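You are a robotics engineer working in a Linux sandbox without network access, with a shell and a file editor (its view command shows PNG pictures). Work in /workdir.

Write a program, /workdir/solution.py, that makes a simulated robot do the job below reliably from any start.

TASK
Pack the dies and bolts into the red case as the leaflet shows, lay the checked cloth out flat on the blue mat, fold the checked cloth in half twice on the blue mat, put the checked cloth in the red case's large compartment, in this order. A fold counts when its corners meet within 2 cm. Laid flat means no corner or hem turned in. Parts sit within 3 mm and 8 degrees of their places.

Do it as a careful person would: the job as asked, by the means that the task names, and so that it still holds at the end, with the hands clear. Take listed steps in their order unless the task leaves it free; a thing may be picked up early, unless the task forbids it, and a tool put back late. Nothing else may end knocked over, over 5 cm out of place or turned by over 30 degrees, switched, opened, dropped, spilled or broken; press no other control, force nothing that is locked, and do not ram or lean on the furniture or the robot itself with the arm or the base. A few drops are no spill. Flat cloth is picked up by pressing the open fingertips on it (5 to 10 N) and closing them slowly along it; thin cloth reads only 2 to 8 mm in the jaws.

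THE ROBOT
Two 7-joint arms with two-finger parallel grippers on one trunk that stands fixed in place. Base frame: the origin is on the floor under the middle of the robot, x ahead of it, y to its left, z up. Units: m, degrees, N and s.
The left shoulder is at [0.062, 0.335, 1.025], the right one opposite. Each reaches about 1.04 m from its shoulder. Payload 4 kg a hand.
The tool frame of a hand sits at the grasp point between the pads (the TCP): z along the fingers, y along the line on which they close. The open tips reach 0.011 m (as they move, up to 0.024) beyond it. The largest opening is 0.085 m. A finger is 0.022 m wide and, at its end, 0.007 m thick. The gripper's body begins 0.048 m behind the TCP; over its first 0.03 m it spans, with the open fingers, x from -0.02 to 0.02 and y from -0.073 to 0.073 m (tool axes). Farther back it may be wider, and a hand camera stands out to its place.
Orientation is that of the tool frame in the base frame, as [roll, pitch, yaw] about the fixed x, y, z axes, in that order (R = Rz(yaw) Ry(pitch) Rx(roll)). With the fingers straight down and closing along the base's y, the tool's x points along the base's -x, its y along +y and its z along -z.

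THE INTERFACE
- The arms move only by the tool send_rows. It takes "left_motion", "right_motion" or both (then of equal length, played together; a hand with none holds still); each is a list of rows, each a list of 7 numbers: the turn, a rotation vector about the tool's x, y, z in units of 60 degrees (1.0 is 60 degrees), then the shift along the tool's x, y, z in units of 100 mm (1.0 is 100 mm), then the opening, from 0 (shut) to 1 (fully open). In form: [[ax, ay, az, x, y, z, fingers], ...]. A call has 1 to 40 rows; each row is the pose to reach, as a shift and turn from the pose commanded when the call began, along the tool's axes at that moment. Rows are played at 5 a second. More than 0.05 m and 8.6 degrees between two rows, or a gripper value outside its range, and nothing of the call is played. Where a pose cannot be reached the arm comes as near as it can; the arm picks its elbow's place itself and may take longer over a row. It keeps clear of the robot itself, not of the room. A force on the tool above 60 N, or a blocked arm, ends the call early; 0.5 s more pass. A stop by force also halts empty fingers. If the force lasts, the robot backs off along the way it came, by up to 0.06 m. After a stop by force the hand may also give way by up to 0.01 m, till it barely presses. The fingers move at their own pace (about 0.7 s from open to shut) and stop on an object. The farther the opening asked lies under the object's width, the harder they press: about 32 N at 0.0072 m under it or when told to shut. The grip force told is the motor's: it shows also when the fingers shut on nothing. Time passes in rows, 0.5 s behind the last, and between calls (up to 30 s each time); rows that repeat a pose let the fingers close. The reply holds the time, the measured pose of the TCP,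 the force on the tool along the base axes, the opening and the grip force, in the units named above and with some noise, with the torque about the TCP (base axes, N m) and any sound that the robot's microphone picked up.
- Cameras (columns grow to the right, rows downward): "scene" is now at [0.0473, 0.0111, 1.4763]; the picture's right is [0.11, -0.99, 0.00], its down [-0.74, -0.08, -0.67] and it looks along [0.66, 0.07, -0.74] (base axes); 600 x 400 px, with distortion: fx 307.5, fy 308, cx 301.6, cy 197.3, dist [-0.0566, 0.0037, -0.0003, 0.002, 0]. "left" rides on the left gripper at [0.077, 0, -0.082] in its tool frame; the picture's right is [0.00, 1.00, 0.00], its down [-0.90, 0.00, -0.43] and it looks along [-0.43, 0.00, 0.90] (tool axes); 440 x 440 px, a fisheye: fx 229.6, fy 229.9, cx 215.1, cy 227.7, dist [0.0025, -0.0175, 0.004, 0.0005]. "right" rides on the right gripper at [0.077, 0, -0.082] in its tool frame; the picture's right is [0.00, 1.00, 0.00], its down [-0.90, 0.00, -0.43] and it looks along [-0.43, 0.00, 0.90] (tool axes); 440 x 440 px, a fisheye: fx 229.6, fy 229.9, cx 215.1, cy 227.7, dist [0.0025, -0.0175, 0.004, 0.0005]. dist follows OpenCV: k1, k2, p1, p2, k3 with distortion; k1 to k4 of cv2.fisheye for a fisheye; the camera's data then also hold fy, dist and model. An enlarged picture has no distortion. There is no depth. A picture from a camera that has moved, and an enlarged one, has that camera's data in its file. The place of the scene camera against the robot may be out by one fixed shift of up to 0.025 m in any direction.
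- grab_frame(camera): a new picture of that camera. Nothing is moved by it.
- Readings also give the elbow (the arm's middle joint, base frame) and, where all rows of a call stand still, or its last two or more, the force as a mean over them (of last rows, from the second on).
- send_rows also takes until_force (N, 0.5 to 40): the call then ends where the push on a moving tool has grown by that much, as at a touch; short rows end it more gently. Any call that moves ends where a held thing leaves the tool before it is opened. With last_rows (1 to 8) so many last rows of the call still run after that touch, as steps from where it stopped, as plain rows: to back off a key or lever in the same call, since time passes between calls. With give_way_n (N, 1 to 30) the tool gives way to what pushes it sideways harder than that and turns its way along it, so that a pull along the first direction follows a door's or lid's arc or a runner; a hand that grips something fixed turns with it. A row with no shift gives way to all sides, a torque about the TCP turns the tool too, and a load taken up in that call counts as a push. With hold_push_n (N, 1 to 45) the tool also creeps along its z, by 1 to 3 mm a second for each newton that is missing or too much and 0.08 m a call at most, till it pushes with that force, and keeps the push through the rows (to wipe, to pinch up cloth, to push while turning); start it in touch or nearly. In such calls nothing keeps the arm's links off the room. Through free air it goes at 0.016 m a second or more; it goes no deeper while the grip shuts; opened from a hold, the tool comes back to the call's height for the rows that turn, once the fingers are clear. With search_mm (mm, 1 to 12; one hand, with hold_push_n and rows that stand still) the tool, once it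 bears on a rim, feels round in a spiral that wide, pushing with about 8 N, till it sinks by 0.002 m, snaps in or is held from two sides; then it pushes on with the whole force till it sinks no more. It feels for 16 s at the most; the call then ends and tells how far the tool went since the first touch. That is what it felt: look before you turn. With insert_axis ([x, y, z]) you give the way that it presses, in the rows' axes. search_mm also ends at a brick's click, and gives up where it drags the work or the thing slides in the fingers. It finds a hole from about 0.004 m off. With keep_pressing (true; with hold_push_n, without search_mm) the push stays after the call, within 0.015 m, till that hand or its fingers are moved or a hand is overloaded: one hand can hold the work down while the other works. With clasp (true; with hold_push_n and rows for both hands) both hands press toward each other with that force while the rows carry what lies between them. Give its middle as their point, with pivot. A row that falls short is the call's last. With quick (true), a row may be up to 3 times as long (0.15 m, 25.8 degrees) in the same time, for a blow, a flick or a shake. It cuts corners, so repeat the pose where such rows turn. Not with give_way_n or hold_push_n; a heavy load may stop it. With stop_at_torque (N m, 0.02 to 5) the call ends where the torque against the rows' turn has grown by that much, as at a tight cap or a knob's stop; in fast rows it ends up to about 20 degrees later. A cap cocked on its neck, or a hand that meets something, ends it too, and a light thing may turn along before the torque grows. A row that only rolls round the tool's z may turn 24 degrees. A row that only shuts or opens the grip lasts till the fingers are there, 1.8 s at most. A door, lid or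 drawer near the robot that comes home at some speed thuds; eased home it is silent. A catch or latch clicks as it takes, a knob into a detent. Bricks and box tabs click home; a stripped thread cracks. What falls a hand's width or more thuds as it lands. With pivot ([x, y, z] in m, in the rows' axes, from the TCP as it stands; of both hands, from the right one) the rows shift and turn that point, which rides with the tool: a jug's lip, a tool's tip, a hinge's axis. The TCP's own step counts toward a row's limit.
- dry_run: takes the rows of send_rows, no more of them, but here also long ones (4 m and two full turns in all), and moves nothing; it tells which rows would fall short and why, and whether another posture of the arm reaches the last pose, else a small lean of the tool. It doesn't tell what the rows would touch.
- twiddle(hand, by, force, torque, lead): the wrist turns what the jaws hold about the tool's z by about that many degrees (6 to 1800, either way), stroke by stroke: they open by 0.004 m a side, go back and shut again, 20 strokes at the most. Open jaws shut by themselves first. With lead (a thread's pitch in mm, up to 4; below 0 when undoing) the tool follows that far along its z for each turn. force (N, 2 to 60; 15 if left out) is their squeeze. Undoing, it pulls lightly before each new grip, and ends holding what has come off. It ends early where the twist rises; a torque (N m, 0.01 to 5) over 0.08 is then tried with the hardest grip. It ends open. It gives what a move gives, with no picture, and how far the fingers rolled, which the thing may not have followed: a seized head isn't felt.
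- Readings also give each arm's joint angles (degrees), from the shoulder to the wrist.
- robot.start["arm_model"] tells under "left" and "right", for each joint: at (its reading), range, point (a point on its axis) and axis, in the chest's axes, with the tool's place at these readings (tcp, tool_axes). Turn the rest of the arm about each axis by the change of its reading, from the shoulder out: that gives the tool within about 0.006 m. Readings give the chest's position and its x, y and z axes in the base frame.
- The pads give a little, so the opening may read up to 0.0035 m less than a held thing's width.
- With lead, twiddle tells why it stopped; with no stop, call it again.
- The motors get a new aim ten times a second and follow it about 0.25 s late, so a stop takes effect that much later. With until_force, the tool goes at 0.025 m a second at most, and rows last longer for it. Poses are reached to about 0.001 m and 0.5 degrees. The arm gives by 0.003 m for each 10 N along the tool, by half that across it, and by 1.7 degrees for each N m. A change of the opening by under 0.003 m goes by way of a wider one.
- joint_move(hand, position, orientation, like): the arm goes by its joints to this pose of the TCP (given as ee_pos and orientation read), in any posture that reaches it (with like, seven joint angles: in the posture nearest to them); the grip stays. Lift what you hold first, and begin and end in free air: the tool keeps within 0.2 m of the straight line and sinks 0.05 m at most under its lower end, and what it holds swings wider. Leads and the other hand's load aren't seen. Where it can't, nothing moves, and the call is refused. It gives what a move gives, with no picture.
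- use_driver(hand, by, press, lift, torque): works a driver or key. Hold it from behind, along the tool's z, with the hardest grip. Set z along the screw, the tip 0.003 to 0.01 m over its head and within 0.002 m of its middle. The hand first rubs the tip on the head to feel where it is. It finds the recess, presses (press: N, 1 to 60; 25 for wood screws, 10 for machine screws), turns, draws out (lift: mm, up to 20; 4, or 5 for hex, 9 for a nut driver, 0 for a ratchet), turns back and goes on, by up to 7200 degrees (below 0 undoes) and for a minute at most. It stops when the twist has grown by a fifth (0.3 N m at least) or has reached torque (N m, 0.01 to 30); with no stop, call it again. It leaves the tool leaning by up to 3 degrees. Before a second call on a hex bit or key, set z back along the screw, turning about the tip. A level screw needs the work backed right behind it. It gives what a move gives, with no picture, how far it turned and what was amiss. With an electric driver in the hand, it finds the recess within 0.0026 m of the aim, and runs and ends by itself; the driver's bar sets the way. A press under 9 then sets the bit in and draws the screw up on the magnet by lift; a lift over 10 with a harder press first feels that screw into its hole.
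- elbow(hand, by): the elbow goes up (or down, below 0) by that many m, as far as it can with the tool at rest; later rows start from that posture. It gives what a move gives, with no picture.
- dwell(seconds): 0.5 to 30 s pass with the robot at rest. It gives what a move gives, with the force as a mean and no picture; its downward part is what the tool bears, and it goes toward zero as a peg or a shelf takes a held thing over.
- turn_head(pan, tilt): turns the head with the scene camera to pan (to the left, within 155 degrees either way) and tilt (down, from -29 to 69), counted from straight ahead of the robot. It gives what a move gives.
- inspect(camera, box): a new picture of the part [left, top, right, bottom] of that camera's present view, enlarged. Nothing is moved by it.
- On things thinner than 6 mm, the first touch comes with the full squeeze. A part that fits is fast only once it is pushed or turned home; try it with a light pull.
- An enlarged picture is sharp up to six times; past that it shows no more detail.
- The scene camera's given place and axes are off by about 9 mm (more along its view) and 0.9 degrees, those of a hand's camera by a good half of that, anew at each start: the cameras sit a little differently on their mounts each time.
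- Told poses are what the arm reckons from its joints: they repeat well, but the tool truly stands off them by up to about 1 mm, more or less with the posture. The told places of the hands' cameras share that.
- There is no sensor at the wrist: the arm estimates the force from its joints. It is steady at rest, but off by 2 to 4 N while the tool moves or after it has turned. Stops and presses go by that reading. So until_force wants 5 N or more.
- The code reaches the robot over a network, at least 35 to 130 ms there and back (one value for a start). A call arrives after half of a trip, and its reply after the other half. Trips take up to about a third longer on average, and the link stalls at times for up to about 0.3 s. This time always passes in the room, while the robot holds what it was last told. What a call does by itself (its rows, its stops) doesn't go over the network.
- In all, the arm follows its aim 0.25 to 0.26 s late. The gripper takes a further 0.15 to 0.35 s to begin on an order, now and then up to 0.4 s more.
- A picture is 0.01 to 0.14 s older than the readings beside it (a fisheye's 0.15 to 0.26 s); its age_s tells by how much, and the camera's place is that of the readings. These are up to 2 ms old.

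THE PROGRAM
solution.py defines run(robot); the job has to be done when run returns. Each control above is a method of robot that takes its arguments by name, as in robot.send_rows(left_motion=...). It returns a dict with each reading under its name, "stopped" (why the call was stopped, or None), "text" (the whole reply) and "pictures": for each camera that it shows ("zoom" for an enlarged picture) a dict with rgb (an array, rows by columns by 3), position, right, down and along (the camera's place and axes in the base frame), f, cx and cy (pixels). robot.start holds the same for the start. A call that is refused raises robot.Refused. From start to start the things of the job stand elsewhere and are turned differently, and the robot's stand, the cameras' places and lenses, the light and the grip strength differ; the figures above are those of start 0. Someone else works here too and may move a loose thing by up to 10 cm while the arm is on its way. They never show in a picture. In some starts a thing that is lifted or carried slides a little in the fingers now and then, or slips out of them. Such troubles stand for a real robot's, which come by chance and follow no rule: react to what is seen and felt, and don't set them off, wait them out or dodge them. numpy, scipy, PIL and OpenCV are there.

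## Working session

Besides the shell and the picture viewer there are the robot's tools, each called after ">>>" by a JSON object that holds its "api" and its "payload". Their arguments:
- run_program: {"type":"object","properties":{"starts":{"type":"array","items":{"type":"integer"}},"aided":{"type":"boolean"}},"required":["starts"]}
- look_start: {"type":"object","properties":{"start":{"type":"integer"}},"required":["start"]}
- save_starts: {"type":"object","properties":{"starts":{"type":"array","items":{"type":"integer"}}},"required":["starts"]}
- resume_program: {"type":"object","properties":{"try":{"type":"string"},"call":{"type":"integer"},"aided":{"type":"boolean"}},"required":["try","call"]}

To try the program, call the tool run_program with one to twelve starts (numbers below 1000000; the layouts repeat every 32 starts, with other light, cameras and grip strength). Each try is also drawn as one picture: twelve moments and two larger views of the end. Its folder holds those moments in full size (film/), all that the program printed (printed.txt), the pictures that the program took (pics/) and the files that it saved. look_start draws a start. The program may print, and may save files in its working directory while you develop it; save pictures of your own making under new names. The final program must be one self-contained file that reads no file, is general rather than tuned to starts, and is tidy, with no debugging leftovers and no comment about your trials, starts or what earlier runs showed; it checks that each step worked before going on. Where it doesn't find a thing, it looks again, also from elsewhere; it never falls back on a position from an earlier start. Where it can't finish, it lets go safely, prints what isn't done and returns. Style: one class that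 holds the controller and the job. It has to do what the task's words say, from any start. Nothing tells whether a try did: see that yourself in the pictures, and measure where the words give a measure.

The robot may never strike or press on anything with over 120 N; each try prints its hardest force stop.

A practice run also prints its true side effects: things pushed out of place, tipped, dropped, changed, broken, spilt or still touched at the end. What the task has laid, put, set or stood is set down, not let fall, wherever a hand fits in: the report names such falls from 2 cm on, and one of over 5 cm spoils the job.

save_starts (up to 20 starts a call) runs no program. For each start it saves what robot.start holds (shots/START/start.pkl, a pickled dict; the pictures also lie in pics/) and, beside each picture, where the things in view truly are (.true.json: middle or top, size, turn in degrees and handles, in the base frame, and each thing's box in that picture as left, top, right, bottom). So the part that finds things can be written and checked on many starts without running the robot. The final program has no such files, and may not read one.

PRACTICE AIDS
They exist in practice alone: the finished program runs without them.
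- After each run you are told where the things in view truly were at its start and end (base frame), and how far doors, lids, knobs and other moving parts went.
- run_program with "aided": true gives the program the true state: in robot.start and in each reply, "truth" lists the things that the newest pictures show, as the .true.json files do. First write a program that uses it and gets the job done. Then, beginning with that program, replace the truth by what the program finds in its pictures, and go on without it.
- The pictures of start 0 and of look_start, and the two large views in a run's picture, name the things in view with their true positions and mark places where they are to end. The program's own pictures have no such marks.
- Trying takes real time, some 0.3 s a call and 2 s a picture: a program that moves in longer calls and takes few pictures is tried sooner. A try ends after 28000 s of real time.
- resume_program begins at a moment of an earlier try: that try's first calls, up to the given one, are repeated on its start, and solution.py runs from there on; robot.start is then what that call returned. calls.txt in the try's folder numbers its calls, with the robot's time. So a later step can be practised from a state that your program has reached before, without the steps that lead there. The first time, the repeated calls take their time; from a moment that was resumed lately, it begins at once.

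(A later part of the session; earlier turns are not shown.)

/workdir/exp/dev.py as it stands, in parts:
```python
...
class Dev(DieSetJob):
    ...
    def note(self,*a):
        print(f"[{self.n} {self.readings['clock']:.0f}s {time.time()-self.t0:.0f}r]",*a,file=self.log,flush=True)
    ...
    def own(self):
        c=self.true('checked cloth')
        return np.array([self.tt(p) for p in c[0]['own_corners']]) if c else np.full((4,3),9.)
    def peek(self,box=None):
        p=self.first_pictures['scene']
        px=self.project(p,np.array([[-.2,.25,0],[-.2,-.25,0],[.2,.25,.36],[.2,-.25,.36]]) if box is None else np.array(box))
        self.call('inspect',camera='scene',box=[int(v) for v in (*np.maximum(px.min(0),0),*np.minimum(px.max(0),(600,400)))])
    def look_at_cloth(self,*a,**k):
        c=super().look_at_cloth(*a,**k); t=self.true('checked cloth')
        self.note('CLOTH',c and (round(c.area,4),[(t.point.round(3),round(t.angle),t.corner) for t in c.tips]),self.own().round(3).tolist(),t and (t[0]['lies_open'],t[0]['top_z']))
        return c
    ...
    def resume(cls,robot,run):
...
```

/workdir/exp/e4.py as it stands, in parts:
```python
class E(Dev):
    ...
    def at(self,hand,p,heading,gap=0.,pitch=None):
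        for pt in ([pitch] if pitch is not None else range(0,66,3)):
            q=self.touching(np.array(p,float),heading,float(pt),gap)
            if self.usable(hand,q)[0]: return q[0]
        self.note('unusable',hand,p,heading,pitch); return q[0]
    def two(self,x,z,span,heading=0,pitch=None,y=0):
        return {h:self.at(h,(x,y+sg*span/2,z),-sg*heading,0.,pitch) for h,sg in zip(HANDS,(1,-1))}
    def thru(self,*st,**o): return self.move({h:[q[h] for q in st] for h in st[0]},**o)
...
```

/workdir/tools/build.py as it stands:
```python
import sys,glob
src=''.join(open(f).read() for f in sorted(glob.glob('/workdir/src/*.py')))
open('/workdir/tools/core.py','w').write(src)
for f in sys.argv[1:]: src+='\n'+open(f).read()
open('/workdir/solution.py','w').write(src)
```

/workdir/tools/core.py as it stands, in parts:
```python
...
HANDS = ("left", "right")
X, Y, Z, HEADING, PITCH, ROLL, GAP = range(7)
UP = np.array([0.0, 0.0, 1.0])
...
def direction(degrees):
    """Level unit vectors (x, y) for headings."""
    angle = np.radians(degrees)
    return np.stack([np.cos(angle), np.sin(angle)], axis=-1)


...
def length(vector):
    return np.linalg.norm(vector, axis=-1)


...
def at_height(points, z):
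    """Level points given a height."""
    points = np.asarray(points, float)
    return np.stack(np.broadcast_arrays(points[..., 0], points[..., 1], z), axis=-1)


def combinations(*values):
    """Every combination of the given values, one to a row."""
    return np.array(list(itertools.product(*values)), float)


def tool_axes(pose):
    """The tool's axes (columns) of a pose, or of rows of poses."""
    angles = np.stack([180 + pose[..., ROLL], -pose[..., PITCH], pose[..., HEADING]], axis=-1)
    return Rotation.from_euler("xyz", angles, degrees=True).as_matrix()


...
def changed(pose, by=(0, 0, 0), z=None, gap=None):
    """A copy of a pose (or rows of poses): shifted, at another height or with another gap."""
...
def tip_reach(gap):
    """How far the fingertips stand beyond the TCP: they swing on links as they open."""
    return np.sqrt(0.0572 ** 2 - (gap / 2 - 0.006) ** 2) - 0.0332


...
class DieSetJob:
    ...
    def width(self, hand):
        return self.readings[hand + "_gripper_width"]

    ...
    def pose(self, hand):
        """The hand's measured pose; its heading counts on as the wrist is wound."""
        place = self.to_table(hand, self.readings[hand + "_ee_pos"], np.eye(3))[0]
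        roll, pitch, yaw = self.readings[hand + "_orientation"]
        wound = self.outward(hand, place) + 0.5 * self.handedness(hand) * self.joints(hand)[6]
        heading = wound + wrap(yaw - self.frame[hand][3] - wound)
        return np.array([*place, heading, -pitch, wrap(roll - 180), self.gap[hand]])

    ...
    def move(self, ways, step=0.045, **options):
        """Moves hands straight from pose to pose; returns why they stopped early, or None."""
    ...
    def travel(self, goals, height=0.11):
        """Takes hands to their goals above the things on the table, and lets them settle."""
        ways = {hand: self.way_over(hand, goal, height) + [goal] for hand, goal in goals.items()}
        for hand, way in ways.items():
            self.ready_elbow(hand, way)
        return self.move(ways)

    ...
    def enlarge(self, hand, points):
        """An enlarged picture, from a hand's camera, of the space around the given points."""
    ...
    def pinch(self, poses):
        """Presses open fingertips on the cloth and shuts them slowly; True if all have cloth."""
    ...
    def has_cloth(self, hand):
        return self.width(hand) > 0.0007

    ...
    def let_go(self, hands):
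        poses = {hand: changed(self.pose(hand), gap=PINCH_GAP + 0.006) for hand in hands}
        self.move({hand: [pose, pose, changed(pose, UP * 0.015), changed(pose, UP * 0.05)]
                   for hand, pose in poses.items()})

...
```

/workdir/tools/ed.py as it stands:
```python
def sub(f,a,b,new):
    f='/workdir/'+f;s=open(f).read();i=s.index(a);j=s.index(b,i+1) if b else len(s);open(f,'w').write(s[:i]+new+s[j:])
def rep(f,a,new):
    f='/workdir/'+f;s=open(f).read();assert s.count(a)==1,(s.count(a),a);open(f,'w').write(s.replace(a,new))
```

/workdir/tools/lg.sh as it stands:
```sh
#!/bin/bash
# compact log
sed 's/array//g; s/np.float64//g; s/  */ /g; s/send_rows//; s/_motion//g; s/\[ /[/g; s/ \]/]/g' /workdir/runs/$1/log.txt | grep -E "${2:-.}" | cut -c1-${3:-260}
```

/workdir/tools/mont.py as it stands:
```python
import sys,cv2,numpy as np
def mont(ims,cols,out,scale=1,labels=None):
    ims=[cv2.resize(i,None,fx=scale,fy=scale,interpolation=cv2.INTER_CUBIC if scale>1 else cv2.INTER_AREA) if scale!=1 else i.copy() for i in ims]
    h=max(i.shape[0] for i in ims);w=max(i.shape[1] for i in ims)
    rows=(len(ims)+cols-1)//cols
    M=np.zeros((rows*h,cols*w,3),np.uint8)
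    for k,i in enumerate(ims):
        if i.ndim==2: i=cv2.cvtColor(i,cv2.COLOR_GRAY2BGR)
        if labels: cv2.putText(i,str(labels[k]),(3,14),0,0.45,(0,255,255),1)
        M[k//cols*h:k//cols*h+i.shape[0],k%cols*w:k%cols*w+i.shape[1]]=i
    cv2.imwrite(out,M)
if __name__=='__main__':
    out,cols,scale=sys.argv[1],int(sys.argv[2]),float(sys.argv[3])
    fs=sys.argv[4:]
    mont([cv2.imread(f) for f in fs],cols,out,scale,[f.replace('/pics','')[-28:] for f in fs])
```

View /workdir/view/a.png

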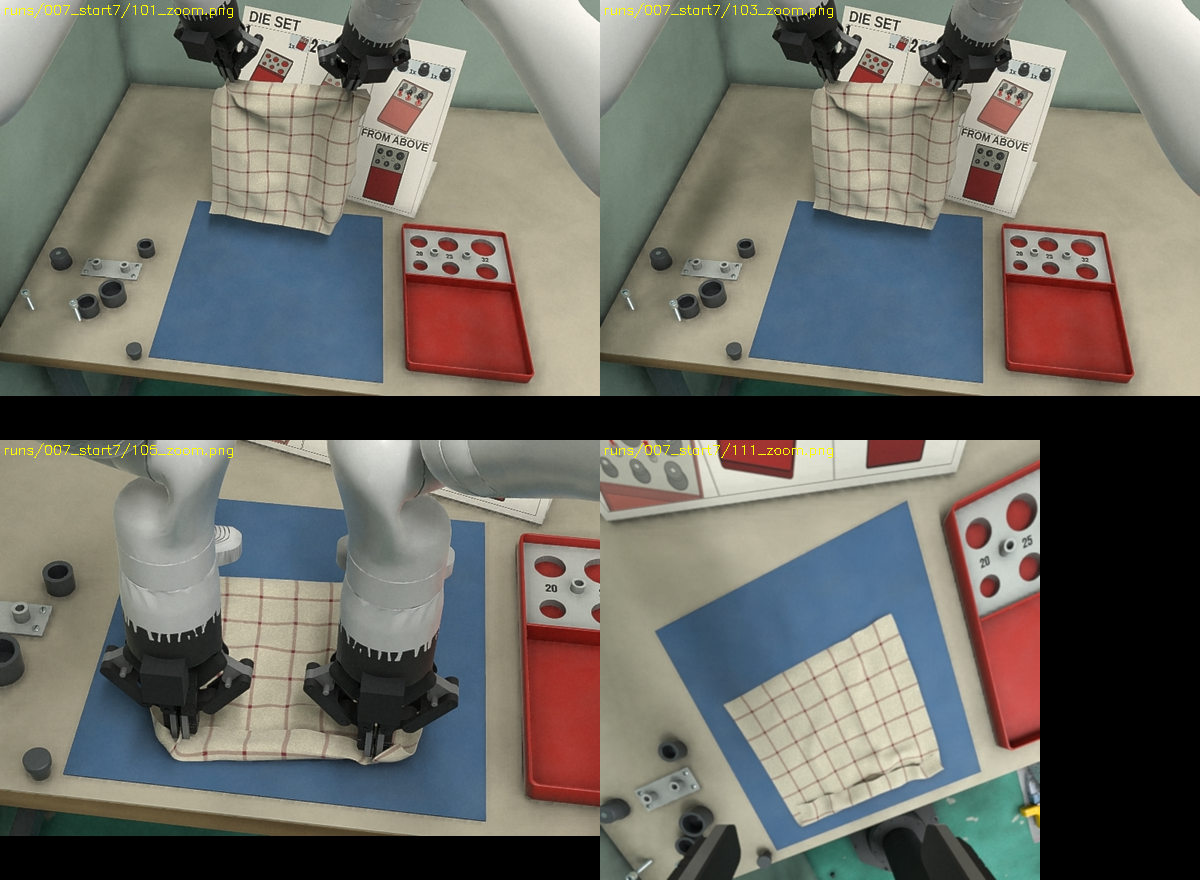

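```bash
cd /workdir && python3 - <<'EOF'
s=open('exp/e4.py').read()
open('exp/eb.py','w').write(s[:s.index('def run')]+'''    def close_up(self,hand):
        self.enlarge(hand,self.pose(hand)[:3]+tool_axes(self.pose(hand))[:,2]*.02+.04*combinations((-1,1),(-1,1),(-.5,.5)))
def run(robot):
    s=E.resume(robot,FROM)
    try: go(s)
    except Exception: s.note(traceback.format_exc()); print('EXC')
''')
EOF
cat > exp/e5.py <<'EOF'
FROM='007_start7'
def go(s):
    g=.026; C=s.own(); a,b=C[3],C[2]
    s.pinch({'left':s.at('left',(a[0]-.014,a[1]-.022,.002),3,g),'right':s.at('right',(b[0]-.014,b[1]+.022,.002),3,g)})
    s.close_up('left')
    sp=.197
    s.thru(s.two(.0,.15,sp),s.two(-.17,.28,sp),s.two(-.20,.28,sp),s.two(-.19,.24,sp),s.two(.05,.03,sp),s.two(.085,.005,sp),step=.035)
    s.peek([[-.2,.2,0],[-.2,-.2,0],[.2,.2,.05],[.2,-.2,.05]])
    s.move({h:[changed(s.pose(h),(0,k*g/2,0),gap=g*k) for k in (0,0,.25,.5,.75,1,1)] for h in ['left']},hold_push_n=4)
    s.let_go(HANDS)
    s.look_at_cloth()
EOF
python3 tools/build.py exp/dev.py exp/eb.py exp/e5.py
cat > tools/last.sh <<'EOF'
#!/bin/bash
# last.sh N cols pattern : log and last N zooms of the newest run
cd /workdir; r=$(ls -t runs | head -1); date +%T; echo $r $(tail -1 runs/$r/calls.txt); tools/lg.sh $r "${3:-.}"
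python3 tools/mont.py view/a.png $2 ${4:-1} $(ls runs/$r/pics/*zoom.png | tail -$1)
EOF
chmod +x tools/last.sh
```

```text
(no output)
```

>>> {"api": "resume_program", "payload": {"try": "007_start7", "call": 86, "aided": true}}

```text
start 7: the program ran to its end; ended at 221 s after 10 calls; force stops 0; side effects: dc medium spigot on the floor; picture: runs/008_start7/film.png
truly, at the start (base frame, m): small socket die middle [0.731, 0.3, 0.751], turned -147.0 degrees; small spigot die middle [0.557, 0.25, 0.752], turned -169.0 degrees; medium socket die middle [0.696, 0.134, 0.754], turned -175.0 degrees; medium spigot die middle [0.696, 0.229, 0.754], turned 180.0 degrees; large socket die middle [0.619, 0.326, 0.753], turned -88.0 degrees; large spigot die middle [0.686, 0.441, 0.753], turned -125.0 degrees; die bolt middle [0.581, 0.453, 0.761], turned -49.0 degrees; die bolt middle [0.508, 0.212, 0.761], turned -26.0 degrees; checked cloth middle [0.849, 0.273, 0.757], its own corners [[0.819, 0.361, 0.743], [0.884, 0.325, 0.744], [0.816, 0.166, 0.743], [0.758, 0.283, 0.746]], 29% lying open; blue mat top [0.697, 0.06, 0.742], turned -90.0 degrees; red case's large compartment top [0.629, -0.245, 0.744], turned -90.0 degrees
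truly, at the end (base frame, m): small socket die middle [0.731, 0.3, 0.751], turned -147.0 degrees; small spigot die middle [0.512, 0.259, 0.751], turned 137.0 degrees; medium socket die middle [0.589, 0.359, 0.752], turned 156.0 degrees; medium spigot die middle [-0.136, 0.402, 0.014], turned -88.0 degrees; large socket die middle [0.619, 0.326, 0.753], turned -89.0 degrees; large spigot die middle [0.686, 0.441, 0.753], turned -125.0 degrees; die bolt middle [0.581, 0.453, 0.761], turned -49.0 degrees; die bolt middle [0.57, 0.369, 0.761], turned -25.0 degrees; checked cloth middle [0.621, -0.039, 0.749], its own corners [[0.513, 0.009, 0.743], [0.606, -0.109, 0.743], [0.799, -0.051, 0.743], [0.574, -0.032, 0.743]], 42% lying open; blue mat top [0.697, 0.06, 0.742], turned -90.0 degrees; red case's large compartment top [0.629, -0.245, 0.744], turned -90.0 degrees; red die case middle [0.692, -0.245, 0.752], turned -90.0 degrees; leaflet middle [1.035, -0.006, 0.873], turned -107.0 degrees
```

```bash
/workdir/tools/last.sh 3 3 "hold|CLOTH|unus|Err"
```

```text
02:40:01
008_start7 96 221.5 s inspect
[2 204s 24r]  {'left': 8, 'right': 8, 'hold_push_n': 7} l[0.0531 0.1194 0.0285 2.714 -0. -0.3 0.] F[-0.2, 0.1, 7.1] w0.0 g29.1 r[0.0684 -0.097 0.0314 3.3086 12.3 -0.1 0.] F[-0.3, 2.2, 6.3] w0.0017 g35.7 
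[7 214s 77r]  {'left': 7, 'hold_push_n': 4} l[0.0911 0.1079 0.0286 -0.186 9.6 -0.5 0.026] F[0.0, -4.3, 3.3] w0.0264 g0.8 
[10 221s 94r] CLOTH (0.0275, [(([-0.172, -0.148]), 137, False), (([-0.153, -0.166]), 134, False), (([-0.017, -0.166]), 145, False), (([0.074, -0.125]), 164, False), (([0.101, -0.11]), 98, True), (([0.099, -0.086]), 107, False), (([-0.179, -0.027]), 72, False)]
```

View /workdir/view/a.png

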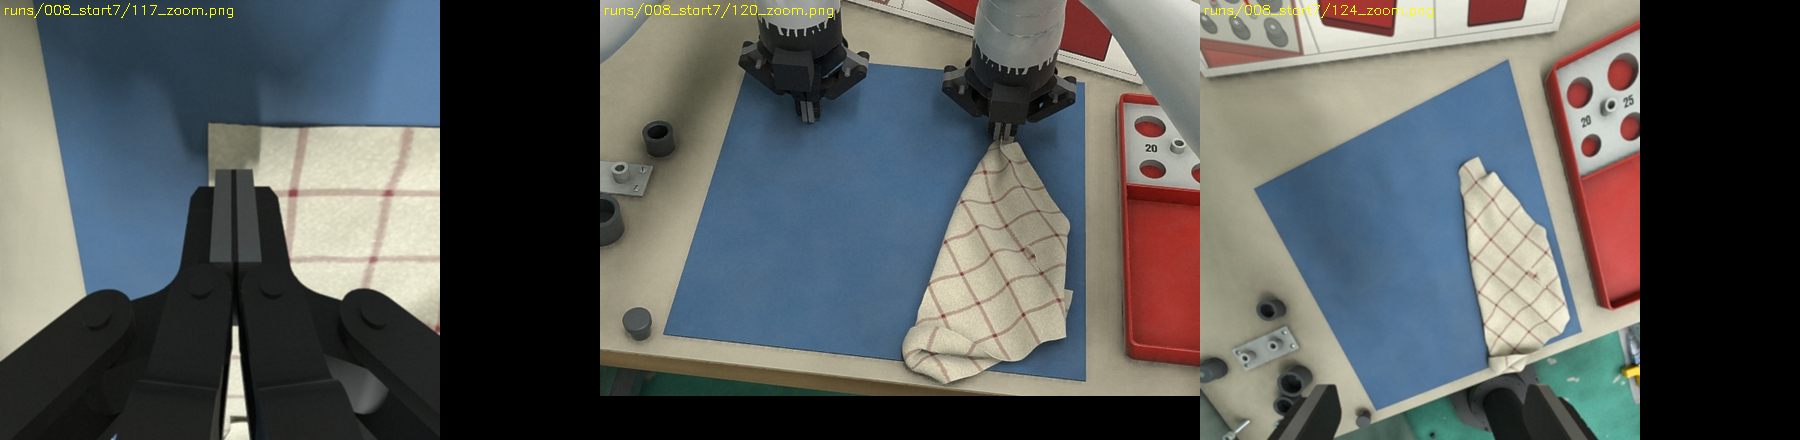

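```bash
cd /workdir && python3 - <<'EOF'
import sys; sys.path.insert(0,'tools')
from ed import *
rep('exp/eb.py','def run(robot):','''    def pinch2(self,poses,anchor,n=7,lift=.02):
        self.travel({h: changed(p, UP * 0.004) for h, p in poses.items()}, 0.07)
        sh=(1,1,1,.75,.5,.25,0,0)
        self.move({h:[changed(self.pose(h),at_height(direction(anchor[h])*(1-k2)*p[GAP]/2,0),gap=k*p[GAP]) for k,k2 in zip(sh,(1,)+sh)] for h,p in poses.items()},hold_push_n=n)
        self.move({h: [changed(self.pose(h), UP * lift)]*2 for h in poses}, step=0.01)
        return all(self.has_cloth(h) for h in poses)
def run(robot):''')
rep('exp/e5.py','s.pinch({','ok=s.pinch2({')
rep('exp/e5.py',"3,g)})","3,g)},dict(left=-90,right=90))")
rep('exp/e5.py',"    sp=.197","    assert ok\n    sp=.190")
EOF
python3 tools/build.py exp/dev.py exp/eb.py exp/e5.py
```

```text
(no output)
```

>>> {"api": "resume_program", "payload": {"try": "007_start7", "call": 86, "aided": true}}

```text
start 7: the program ran to its end; ended at 204 s after 4 calls; force stops 0; side effects: dc medium spigot on the floor; dc cloth is still touched; picture: runs/009_start7/film.png
truly, at the start (base frame, m): small socket die middle [0.731, 0.3, 0.751], turned -147.0 degrees; small spigot die middle [0.557, 0.25, 0.752], turned -169.0 degrees; medium socket die middle [0.696, 0.134, 0.754], turned -175.0 degrees; medium spigot die middle [0.696, 0.229, 0.754], turned 180.0 degrees; large socket die middle [0.619, 0.326, 0.753], turned -88.0 degrees; large spigot die middle [0.686, 0.441, 0.753], turned -125.0 degrees; die bolt middle [0.581, 0.453, 0.761], turned -49.0 degrees; die bolt middle [0.508, 0.212, 0.761], turned -26.0 degrees; checked cloth middle [0.849, 0.273, 0.757], its own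 corners [[0.819, 0.361, 0.743], [0.884, 0.325, 0.744], [0.816, 0.166, 0.743], [0.758, 0.283, 0.746]], 29% lying open; blue mat top [0.697, 0.06, 0.742], turned -90.0 degrees; red case's large compartment top [0.629, -0.245, 0.744], turned -90.0 degrees
truly, at the end (base frame, m): small socket die middle [0.731, 0.3, 0.751], turned -147.0 degrees; small spigot die middle [0.512, 0.259, 0.751], turned 137.0 degrees; medium socket die middle [0.589, 0.359, 0.752], turned 156.0 degrees; large socket die middle [0.619, 0.326, 0.753], turned -89.0 degrees; large spigot die middle [0.686, 0.441, 0.753], turned -125.0 degrees; die bolt middle [0.581, 0.453, 0.761], turned -49.0 degrees; die bolt middle [0.57, 0.369, 0.761], turned -25.0 degrees; checked cloth middle [0.645, 0.062, 0.746], its own corners [[0.581, 0.175, 0.746], [0.575, -0.059, 0.748], [0.775, -0.032, 0.748], [0.76, 0.196, 0.743]], 80% lying open; blue mat top [0.697, 0.06, 0.742], turned -90.0 degrees; red case's large compartment top [0.629, -0.245, 0.744], turned -90.0 degrees; red die case middle [0.692, -0.245, 0.752], turned -90.0 degrees; leaflet middle [1.035, -0.006, 0.873], turned -107.0 degrees
EXC
```

```bash
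/workdir/tools/last.sh 3 3 "hold|CLOTH|unus|Err"
```

```text
02:41:30
009_start7 90 204.3 s inspect
[2 203s 16r]  {'left': 8, 'right': 8, 'hold_push_n': 7} l[0.0531 0.1086 0.0286 3.114 0.3 0. 0.] F[-0.5, 1.6, 6.6] w0.0 g12.2 r[0.0699 -0.0887 0.0311 3.2086 12.2 -0.4 0.] F[-1.0, -4.3, 8.6] w0.0019 g28.2 
AssertionError
```

View /workdir/view/a.png

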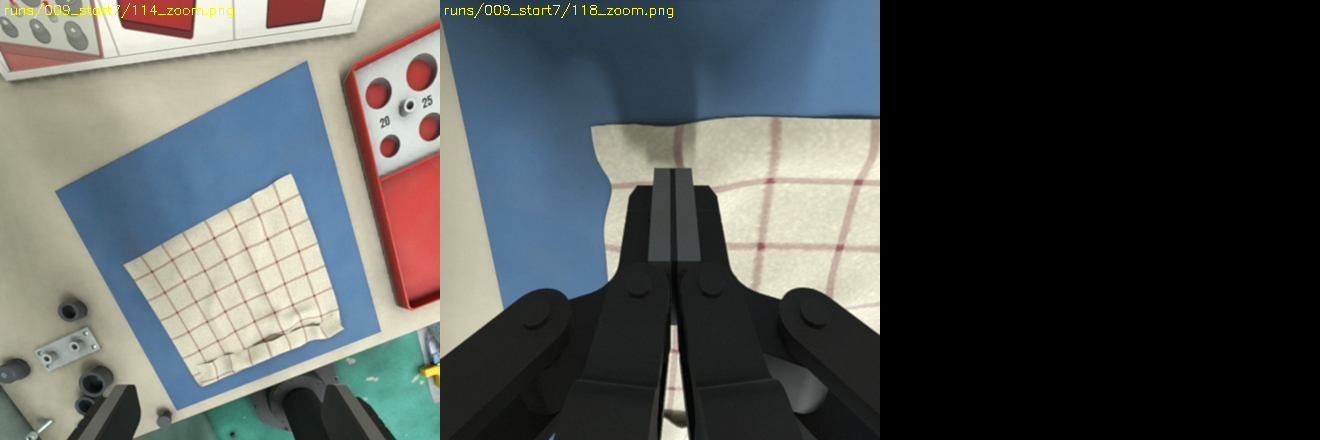

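```bash
cd /workdir && cat > exp/e6.py <<'EOF'
FROM='007_start7'
def go(s):
    edge=dict(left=lambda x:.142+(x-.066)*.1,right=lambda x:-.122)
    # x, (inner finger's inset, gap, pitch, roll) for each hand
    for x,L,R in ((.04,(.016,.026,15,3),(.016,.026,15,0)),(-.02,(.016,.026,0,3),(.024,.034,0,3)),(-.08,(.024,.034,15,3),(.010,.02,15,4)),
                  (.04,(.036,.026,15,0),(.028,.018,15,0)),(-.02,(.05,.04,0,0),(.022,.014,20,0))):
        P={}
        for h,sg,(i,g,p,r) in (('left',1,L),('right',-1,R)):
            P[h]=s.at(h,(x,edge[h](x)-sg*(i-g/2),.002),0,g,p); P[h][ROLL]=-sg*r
        s.pinch2(P,dict(left=-90,right=90),lift=.015)
        s.note('RES',L,s.width('left'),R,s.width('right'))
        if L[0]<.03:
            for h in HANDS: s.close_up(h)
        s.move({h:[changed(P[h],UP*.006,gap=0),changed(P[h],UP*.006),changed(P[h],UP*.006),changed(P[h],UP*.03)] for h in HANDS})
    s.look_at_cloth()
EOF
python3 tools/build.py exp/dev.py exp/eb.py exp/e6.py; python3 -c "
import sys; sys.path.insert(0,'tools')
from core import *
print(tool_axes(np.array([0,0,0,0,0,-3.,0])).round(3))"
```

```text
[[ 1.     0.     0.   ]
 [ 0.    -0.999 -0.052]
 [ 0.     0.052 -0.999]]
```

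>>> {"api": "resume_program", "payload": {"try": "007_start7", "call": 86, "aided": true}}

```text
start 7: the program ran to its end; ended at 244 s after 28 calls; force stops 0; side effects: dc medium spigot on the floor; picture: runs/010_start7/film.png
truly, at the start (base frame, m): small socket die middle [0.731, 0.3, 0.751], turned -147.0 degrees; small spigot die middle [0.557, 0.25, 0.752], turned -169.0 degrees; medium socket die middle [0.696, 0.134, 0.754], turned -175.0 degrees; medium spigot die middle [0.696, 0.229, 0.754], turned 180.0 degrees; large socket die middle [0.619, 0.326, 0.753], turned -88.0 degrees; large spigot die middle [0.686, 0.441, 0.753], turned -125.0 degrees; die bolt middle [0.581, 0.453, 0.761], turned -49.0 degrees; die bolt middle [0.508, 0.212, 0.761], turned -26.0 degrees; checked cloth middle [0.849, 0.273, 0.757], its own corners [[0.819, 0.361, 0.743], [0.884, 0.325, 0.744], [0.816, 0.166, 0.743], [0.758, 0.283, 0.746]], 29% lying open; blue mat top [0.697, 0.06, 0.742], turned -90.0 degrees; red case's large compartment top [0.629, -0.245, 0.744], turned -90.0 degrees
truly, at the end (base frame, m): small socket die middle [0.731, 0.3, 0.751], turned -147.0 degrees; small spigot die middle [0.512, 0.259, 0.751], turned 137.0 degrees; medium socket die middle [0.589, 0.359, 0.752], turned 156.0 degrees; medium spigot die middle [-0.136, 0.402, 0.014], turned -88.0 degrees; large socket die middle [0.619, 0.326, 0.753], turned -89.0 degrees; large spigot die middle [0.686, 0.441, 0.753], turned -125.0 degrees; die bolt middle [0.581, 0.453, 0.761], turned -49.0 degrees; die bolt middle [0.57, 0.369, 0.761], turned -25.0 degrees; checked cloth middle [0.65, 0.066, 0.745], its own corners [[0.59, 0.184, 0.746], [0.586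, -0.056, 0.75], [0.779, -0.049, 0.749], [0.762, 0.194, 0.746]], 79% lying open; blue mat top [0.697, 0.06, 0.742], turned -90.0 degrees; red case's large compartment top [0.629, -0.245, 0.744], turned -90.0 degrees; red die case middle [0.692, -0.245, 0.752], turned -90.0 degrees; leaflet middle [1.035, -0.006, 0.873], turned -107.0 degrees
```

```bash
/workdir/tools/last.sh 7 4 "RES|CLOTH|unus|Err" 0.8
```

```text
02:45:14
010_start7 114 244.3 s inspect
[3 204s 22r] RES (0.016, 0.026, 15, 3) 0.0017 (0.016, 0.026, 15, 0) 0.0012
[9 212s 52r] RES (0.016, 0.026, 0, 3) 0.0 (0.024, 0.034, 0, 3) 0.0019
[15 221s 86r] RES (0.024, 0.034, 15, 3) 0.0 (0.01, 0.02, 15, 4) 0.0
[21 230s 124r] RES (0.036, 0.026, 15, 0) 0.0024 (0.028, 0.018, 15, 0) 0.0019
[25 238s 155r] RES (0.05, 0.04, 0, 0) 0.0019 (0.022, 0.014, 20, 0) 0.0
[28 244s 168r] CLOTH (0.0552, [(([-0.138, -0.129]), 108, False), (([0.081, -0.109]), 81, True), (([0.062, 0.134]), 97, True), (([-0.144, 0.132]), 97, False)]) [[-0.105, 0.125, 0.007], [-0.11, -0.115, 0.011], [0.083, -0.109, 0.01], [0.067, 0.134, 0.007]] (0.79,
```

View /workdir/view/a.png

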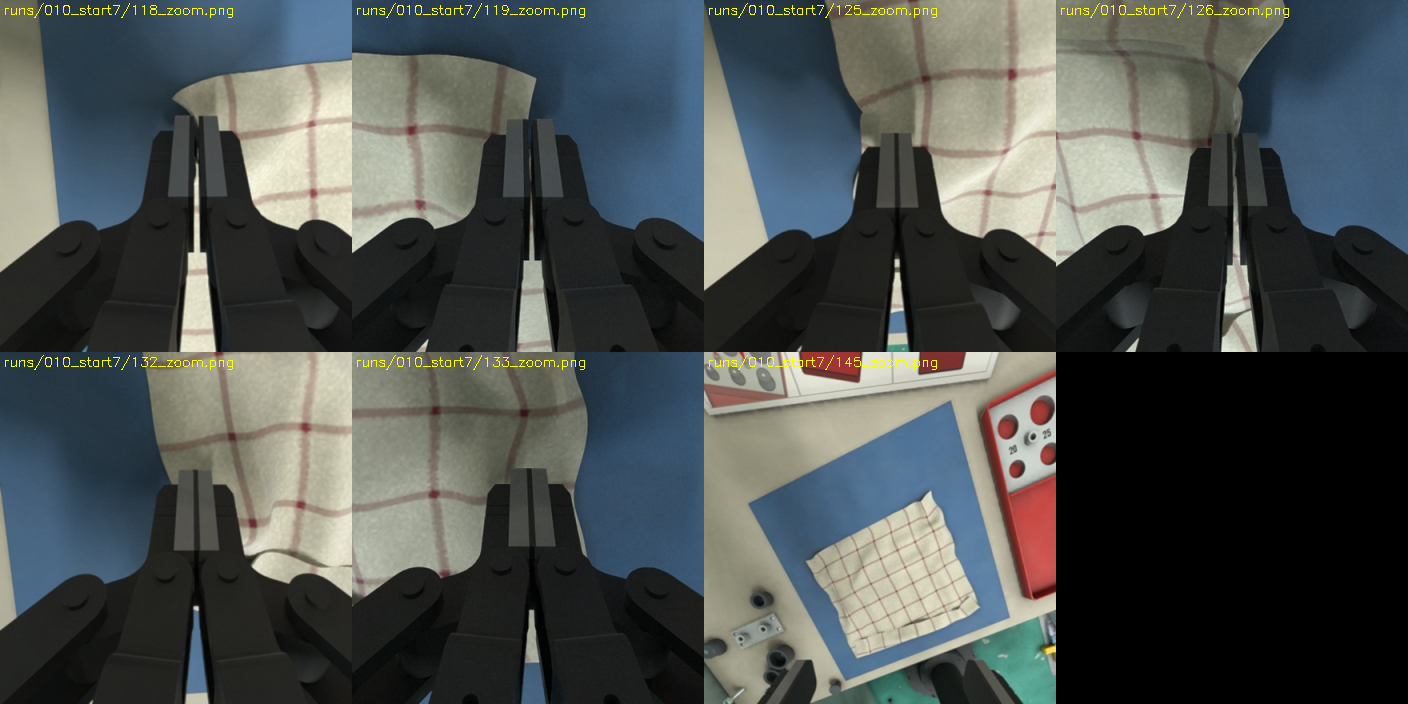

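```bash
cd /workdir && cat > exp/e5.py <<'EOF'
FROM='007_start7'
def go(s):
    g=.03; C=s.own(); a,b=C[3],C[2]
    assert s.pinch2({'left':s.at('left',(a[0]-.018,a[1]-.025,.002),3,g,12),'right':s.at('right',(b[0]-.018,b[1]+.024,.002),3,g,12)},dict(left=-90,right=90))
    sp=.188
    s.thru(s.two(.0,.15,sp),s.two(-.15,.29,sp),s.two(-.17,.28,sp),s.two(-.15,.24,sp),s.two(.06,.035,sp),s.two(.095,.005,sp),step=.035)
    s.peek([[-.2,.2,0],[-.2,-.2,0],[.2,.2,.05],[.2,-.2,.05]])
    s.move({h:[changed(s.pose(h),(0,k*g/2,0),gap=g*k) for k in (0,0,.25,.5,.75,1,1)] for h in ['left']},hold_push_n=4)
    s.let_go(HANDS)
    s.look_at_cloth()
    C=s.own(); a,b=(C[3]+C[0])/2,(C[2]+C[1])/2; g=.04
    assert s.pinch({'left':s.at('left',(a[0],a[1]-.02,.002),-90,g,15),'right':s.at('right',(b[0],b[1]+.02,.002),90,g,15)})
    sp=length(a-b)-.055
    s.thru(s.two(-.02,.17,sp,90,15),s.two(.03,.15,sp,90,15),step=.03)
    s.peek()
    s.thru(s.two(.01,.115,sp,90,15),s.two(-.07,.02,sp,90,15),s.two(-.1,.005,sp,90,15),step=.025)
    s.let_go(HANDS)
    s.look_at_cloth()
EOF
python3 tools/build.py exp/dev.py exp/eb.py exp/e5.py
```

```text
(no output)
```

>>> {"api": "resume_program", "payload": {"try": "007_start7", "call": 86, "aided": true}}

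```text
start 7: the program ran to its end; ended at 243 s after 18 calls; force stops 0; side effects: dc medium spigot on the floor; picture: runs/011_start7/film.png
truly, at the start (base frame, m): small socket die middle [0.731, 0.3, 0.751], turned -147.0 degrees; small spigot die middle [0.557, 0.25, 0.752], turned -169.0 degrees; medium socket die middle [0.696, 0.134, 0.754], turned -175.0 degrees; medium spigot die middle [0.696, 0.229, 0.754], turned 180.0 degrees; large socket die middle [0.619, 0.326, 0.753], turned -88.0 degrees; large spigot die middle [0.686, 0.441, 0.753], turned -125.0 degrees; die bolt middle [0.581, 0.453, 0.761], turned -49.0 degrees; die bolt middle [0.508, 0.212, 0.761], turned -26.0 degrees; checked cloth middle [0.849, 0.273, 0.757], its own corners [[0.819, 0.361, 0.743], [0.884, 0.325, 0.744], [0.816, 0.166, 0.743], [0.758, 0.283, 0.746]], 29% lying open; blue mat top [0.697, 0.06, 0.742], turned -90.0 degrees; red case's large compartment top [0.629, -0.245, 0.744], turned -90.0 degrees
truly, at the end (base frame, m): small socket die middle [0.731, 0.3, 0.751], turned -147.0 degrees; small spigot die middle [0.512, 0.259, 0.751], turned 137.0 degrees; medium socket die middle [0.589, 0.359, 0.752], turned 156.0 degrees; medium spigot die middle [-0.136, 0.402, 0.014], turned -88.0 degrees; large socket die middle [0.619, 0.326, 0.753], turned -89.0 degrees; large spigot die middle [0.686, 0.441, 0.753], turned -125.0 degrees; die bolt middle [0.581, 0.453, 0.761], turned -49.0 degrees; die bolt middle [0.57, 0.369, 0.761], turned -25.0 degrees; checked cloth middle [0.641, 0.055, 0.749], its own corners [[0.687, 0.181, 0.743], [0.661, -0.079, 0.744], [0.712, -0.069, 0.743], [0.704, 0.185, 0.743]], 44% lying open; blue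 mat top [0.697, 0.06, 0.742], turned -90.0 degrees; red case's large compartment top [0.629, -0.245, 0.744], turned -90.0 degrees; red die case middle [0.692, -0.245, 0.752], turned -90.0 degrees; leaflet middle [1.035, -0.006, 0.873], turned -107.0 degrees
```

```bash
/workdir/tools/last.sh 4 4 "hold|CLOTH|unus|Err" 0.9
```

```text
02:49:09
011_start7 104 243.0 s inspect
[2 203s 16r]  {'left': 8, 'right': 8, 'hold_push_n': 7} l[0.0531 0.1028 0.0304 3.014 12.1 0. 0.] F[-0.1, 1.3, 6.7] w0.0019 g35.7 r[0.0648 -0.0842 0.0311 3.1086 12.2 -0.4 0.] F[-1.2, -4.4, 8.4] w0.0019 g6.0 
[6 212s 64r]  {'left': 7, 'hold_push_n': 4} l[0.1 0.1078 0.0294 -0.186 9.2 0. 0.03] F[0.3, -1.6, 1.9] w0.0295 g0.1 
[9 219s 77r] CLOTH (0.0647, [(([-0.151, -0.113]), 93, True), (([0.109, -0.116]), 99, True), (([0.106, 0.135]), 96, True), (([-0.131, 0.142]), 94, True)]) [[-0.128, 0.143, 0.006], [-0.152, -0.114, 0.004], [0.112, -0.118, 0.004], [0.11, 0.135, 0.004]] (0.92, 0.7
[11 231s 121r]  {'left': 8, 'right': 8, 'hold_push_n': 7} l[-0.0059 0.1136 0.0303 -89.886 15.2 0.5 0.] F[1.7, 0.4, 8.1] w0.0019 g20.2 r[-0.0215 -0.0914 0.0312 90.2086 15.3 -0.1 0.] F[-1.8, -0.5, 5.4] w0.0017 g20.9 
[12 232s 127r] unusable right (0.03, (-0.10009898118715527), 0.15) 90 15
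[18 243s 172r] CLOTH (0.0313, [(([-0.123, -0.13]), 71, False), (([-0.038, -0.137]), 144, True), (([0.013, -0.127]), 96, True), (([0.005, 0.124]), 94, True), (([-0.121, 0.104]), 89, False)]) [[-0.008, 0.121, 0.004], [-0.035, -0.139, 0.005], [0.016, -0.129, 0.00
```

View /workdir/view/a.png

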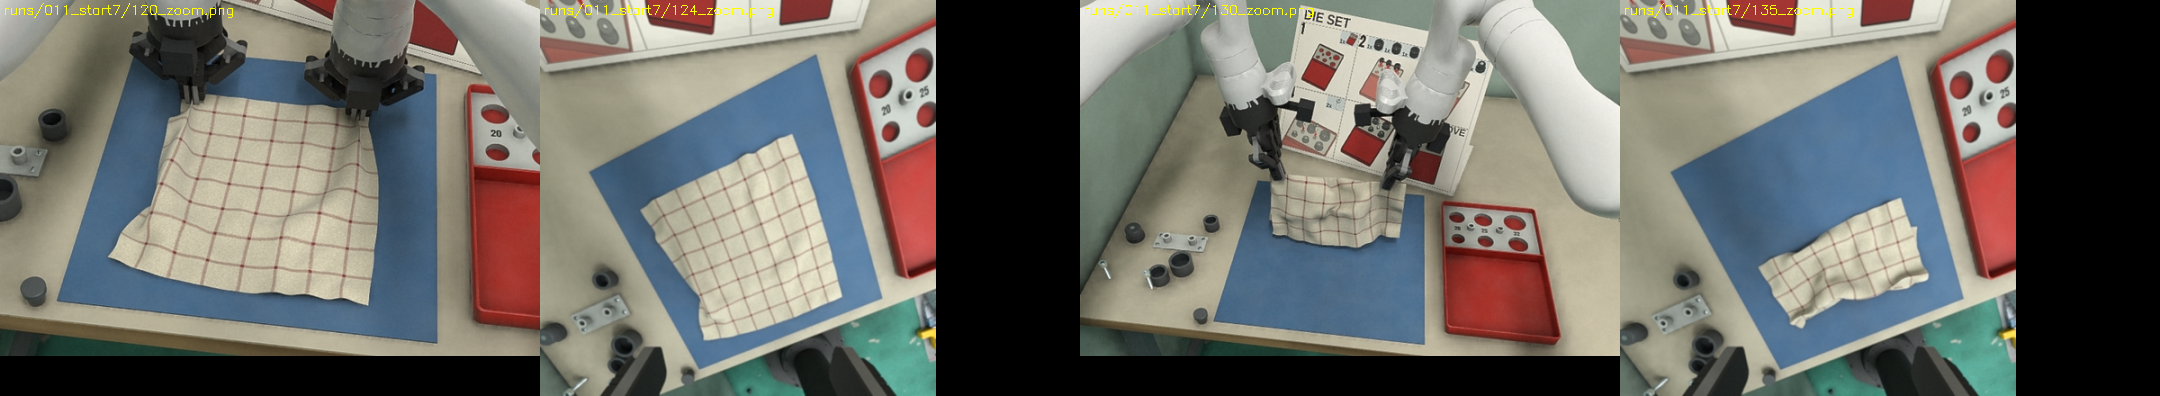

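```bash
cd /workdir && cat > exp/e7.py <<'EOF'
FROM='011_start7'
def go(s):
    C=s.own(); a,b=(C[3]+C[0])/2,(C[2]+C[1])/2; g=.036; a[0]-=.008
    assert s.pinch({'left':s.at('left',(a[0],a[1]-.016,.002),-90,g,15),'right':s.at('right',(b[0],b[1]+.016,.002),90,g,15)})
    sp=.228
    s.thru(s.two(-.05,.17,sp,90,15),s.two(-.17,.16,sp,90,15),step=.03)
    s.peek(); s.note('OWN',s.own().round(3).tolist())
    s.thru(s.two(-.14,.115,sp,90,15),s.two(-.03,.025,sp,90,15),s.two(.03,.005,sp,90,15),step=.025)
    s.let_go(HANDS)
    s.look_at_cloth()
    for g,n,p,y in ((.04,7,12,.0),(.06,10,0,.0),(.085,10,10,0)):
        P=s.at('left',(-.03,y,.003),0,g,p)
        s.travel({'left':changed(P,UP*.004)},.05)
        s.move({'left':[changed(P,UP*(.004+tip_reach(k*g)-tip_reach(g)),gap=k*g) for k in (1,1,1,*np.linspace(1,0,int(g/.006)),0)]},hold_push_n=n)
        s.move({'left':[changed(s.pose('left'),UP*.02)]*2})
        s.peek(); s.note('RES',g,n,p,s.width('left'),s.own().round(3).tolist())
        s.move({'left':[changed(P,UP*(.004+tip_reach(0)-tip_reach(g)),gap=0)]})
        s.move({'left':[changed(P,UP*(.004+tip_reach(k*g)-tip_reach(g)),gap=k*g) for k in (0,0,*np.linspace(0,1,int(g/.01)),1)]},hold_push_n=5)
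        s.move({'left':[changed(s.pose('left'),UP*.03)]})
    s.look_at_cloth()
EOF
python3 tools/build.py exp/dev.py exp/eb.py exp/e7.py
```

```text
(no output)
```

>>> {"api": "resume_program", "payload": {"try": "011_start7", "call": 95, "aided": true}}

```text
start 7: the program ran to its end; ended at 299 s after 32 calls; force stops 0; side effects: dc medium spigot on the floor; picture: runs/012_start7/film.png
truly, at the start (base frame, m): small socket die middle [0.731, 0.3, 0.751], turned -147.0 degrees; small spigot die middle [0.557, 0.25, 0.752], turned -169.0 degrees; medium socket die middle [0.696, 0.134, 0.754], turned -175.0 degrees; medium spigot die middle [0.696, 0.229, 0.754], turned 180.0 degrees; large socket die middle [0.619, 0.326, 0.753], turned -88.0 degrees; large spigot die middle [0.686, 0.441, 0.753], turned -125.0 degrees; die bolt middle [0.581, 0.453, 0.761], turned -49.0 degrees; die bolt middle [0.508, 0.212, 0.761], turned -26.0 degrees; checked cloth middle [0.849, 0.273, 0.757], its own corners [[0.819, 0.361, 0.743], [0.884, 0.325, 0.744], [0.816, 0.166, 0.743], [0.758, 0.283, 0.746]], 29% lying open; blue mat top [0.697, 0.06, 0.742], turned -90.0 degrees; red case's large compartment top [0.629, -0.245, 0.744], turned -90.0 degrees
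truly, at the end (base frame, m): small socket die middle [0.731, 0.3, 0.751], turned -147.0 degrees; small spigot die middle [0.512, 0.259, 0.751], turned 137.0 degrees; medium socket die middle [0.589, 0.359, 0.752], turned 156.0 degrees; medium spigot die middle [-0.136, 0.402, 0.014], turned -88.0 degrees; large socket die middle [0.619, 0.326, 0.753], turned -89.0 degrees; large spigot die middle [0.686, 0.441, 0.753], turned -125.0 degrees; die bolt middle [0.581, 0.453, 0.761], turned -49.0 degrees; die bolt middle [0.57, 0.369, 0.761], turned -25.0 degrees; checked cloth middle [0.666, 0.063, 0.749], its own corners [[0.579, 0.137, 0.743], [0.633, -0.06, 0.743], [0.61, -0.042, 0.743], [0.628, 0.186, 0.749]], 41% lying open; blue mat top [0.697, 0.06, 0.742], turned -90.0 degrees; red case's large compartment top [0.629, -0.245, 0.744], turned -90.0 degrees; red die case middle [0.692, -0.245, 0.752], turned -90.0 degrees; leaflet middle [1.035, -0.006, 0.873], turned -107.0 degrees
```

```bash
/workdir/tools/last.sh 6 3 "RES|OWN|hold|CLOTH|unus|Err" 0.9; tools=/workdir/tools; grep CLOTH /workdir/runs/012_start7/log.txt | sed 's/.*\[\[/[[/'
```

```text
02:55:29
012_start7 127 299.5 s inspect
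[2 226s 14r]  {'left': 8, 'right': 8, 'hold_push_n': 7} l[-0.0167 0.1174 0.0306 -89.986 15.1 -0.2 0.] F[-2.9, -1.1, 8.6] w0.0019 g23.5 r[-0.0207 -0.0956 0.0314 90.2086 14.9 0. 0.] F[-3.2, -0.6, 6.6] w0.0019 g22.6 
[5 230s 26r] OWN [[-0.178, 0.119, 0.028], [-0.178, -0.133, 0.04], [-0.164, -0.127, 0.038], [-0.165, 0.128, 0.057]]
[9 240s 46r] CLOTH (0.0351, [(([-0.094, -0.132]), 93, True), (([0.03 , -0.138]), 85, False), (([0.035, 0.127]), 87, False), (([-0.07 , 0.131]), 143, True), (([-0.105, 0.119]), 91, True)]) [[-0.102, 0.121, 0.009], [-0.095, -0.132, 0.005], [-0.095, -0.127, 0.004
[11 246s 64r]  {'left': 10, 'hold_push_n': 7} l[-0.023 -0.0032 0.0307 -0.086 12.5 -0.4 0.] F[1.3, -1.6, 7.3] w0.0024 g23.7 
[13 247s 69r] RES 0.04 7 12 0.0024 [[-0.102, 0.091, 0.004], [-0.093, -0.111, 0.008], [-0.094, -0.111, 0.004], [-0.072, 0.116, 0.008]]
[15 255s 97r]  {'left': 7, 'hold_push_n': 5} l[-0.0263 -0.001 0.0285 -0.186 12.3 -0.1 0.04] F[-0.8, 0.8, 3.8] w0.0403 g0.2 
[18 268s 143r]  {'left': 14, 'hold_push_n': 10} l[-0.0269 -0.0021 0.029 0.014 0.8 0. 0.] F[0.6, -1.1, 10.1] w0.0065 g6.5 
[20 269s 150r] RES 0.06 10 0 0.0024 [[-0.091, 0.09, 0.004], [-0.07, -0.102, 0.006], [-0.085, -0.111, 0.004], [-0.07, 0.118, 0.008]]
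[22 273s 167r]  {'left': 9, 'hold_push_n': 5} l[-0.0321 -0.0011 0.0235 -0.486 -0.2 -0.2 0.06] F[-1.2, -0.3, 4.6] w0.0607 g0.3 
[25 286s 218r]  {'left': 18, 'hold_push_n': 10} l[-0.0188 0.0001 0.0303 -0.286 10.4 0.1 0.] F[0.3, 1.6, 11.3] w0.0072 g7.2 
[27 287s 225r] RES 0.085 10 10 0.0029 [[-0.088, 0.073, 0.019], [-0.063, -0.085, 0.008], [-0.085, -0.094, 0.006], [-0.066, 0.126, 0.009]]
[29 296s 251r]  {'left': 11, 'hold_push_n': 5} l[-0.0259 -0.0006 0.017 0.114 9.7 0. 0.085] F[-1.1, -0.6, 3.6] w0.0857 g0.5 
[32 299s 256r] CLOTH (0.0285, [(([-0.087, -0.1]), 125, True), (([-0.063, -0.119]), 111, True), (([0.008, -0.103]), 153, False), (([0.044, -0.087]), 93, False), (([0.028, 0.035]), 162, False), (([0.032, 0.108]), 89, False), (([-0.069, 0.126]), 84, True), (([-0.
[[-0.102, 0.121, 0.009], [-0.095, -0.132, 0.005], [-0.095, -0.127, 0.004], [-0.071, 0.132, 0.007]] (0.5, 0.756)
[[-0.116, 0.078, 0.004], [-0.063, -0.119, 0.004], [-0.086, -0.101, 0.004], [-0.067, 0.127, 0.01]] (0.41, 0.782)
```

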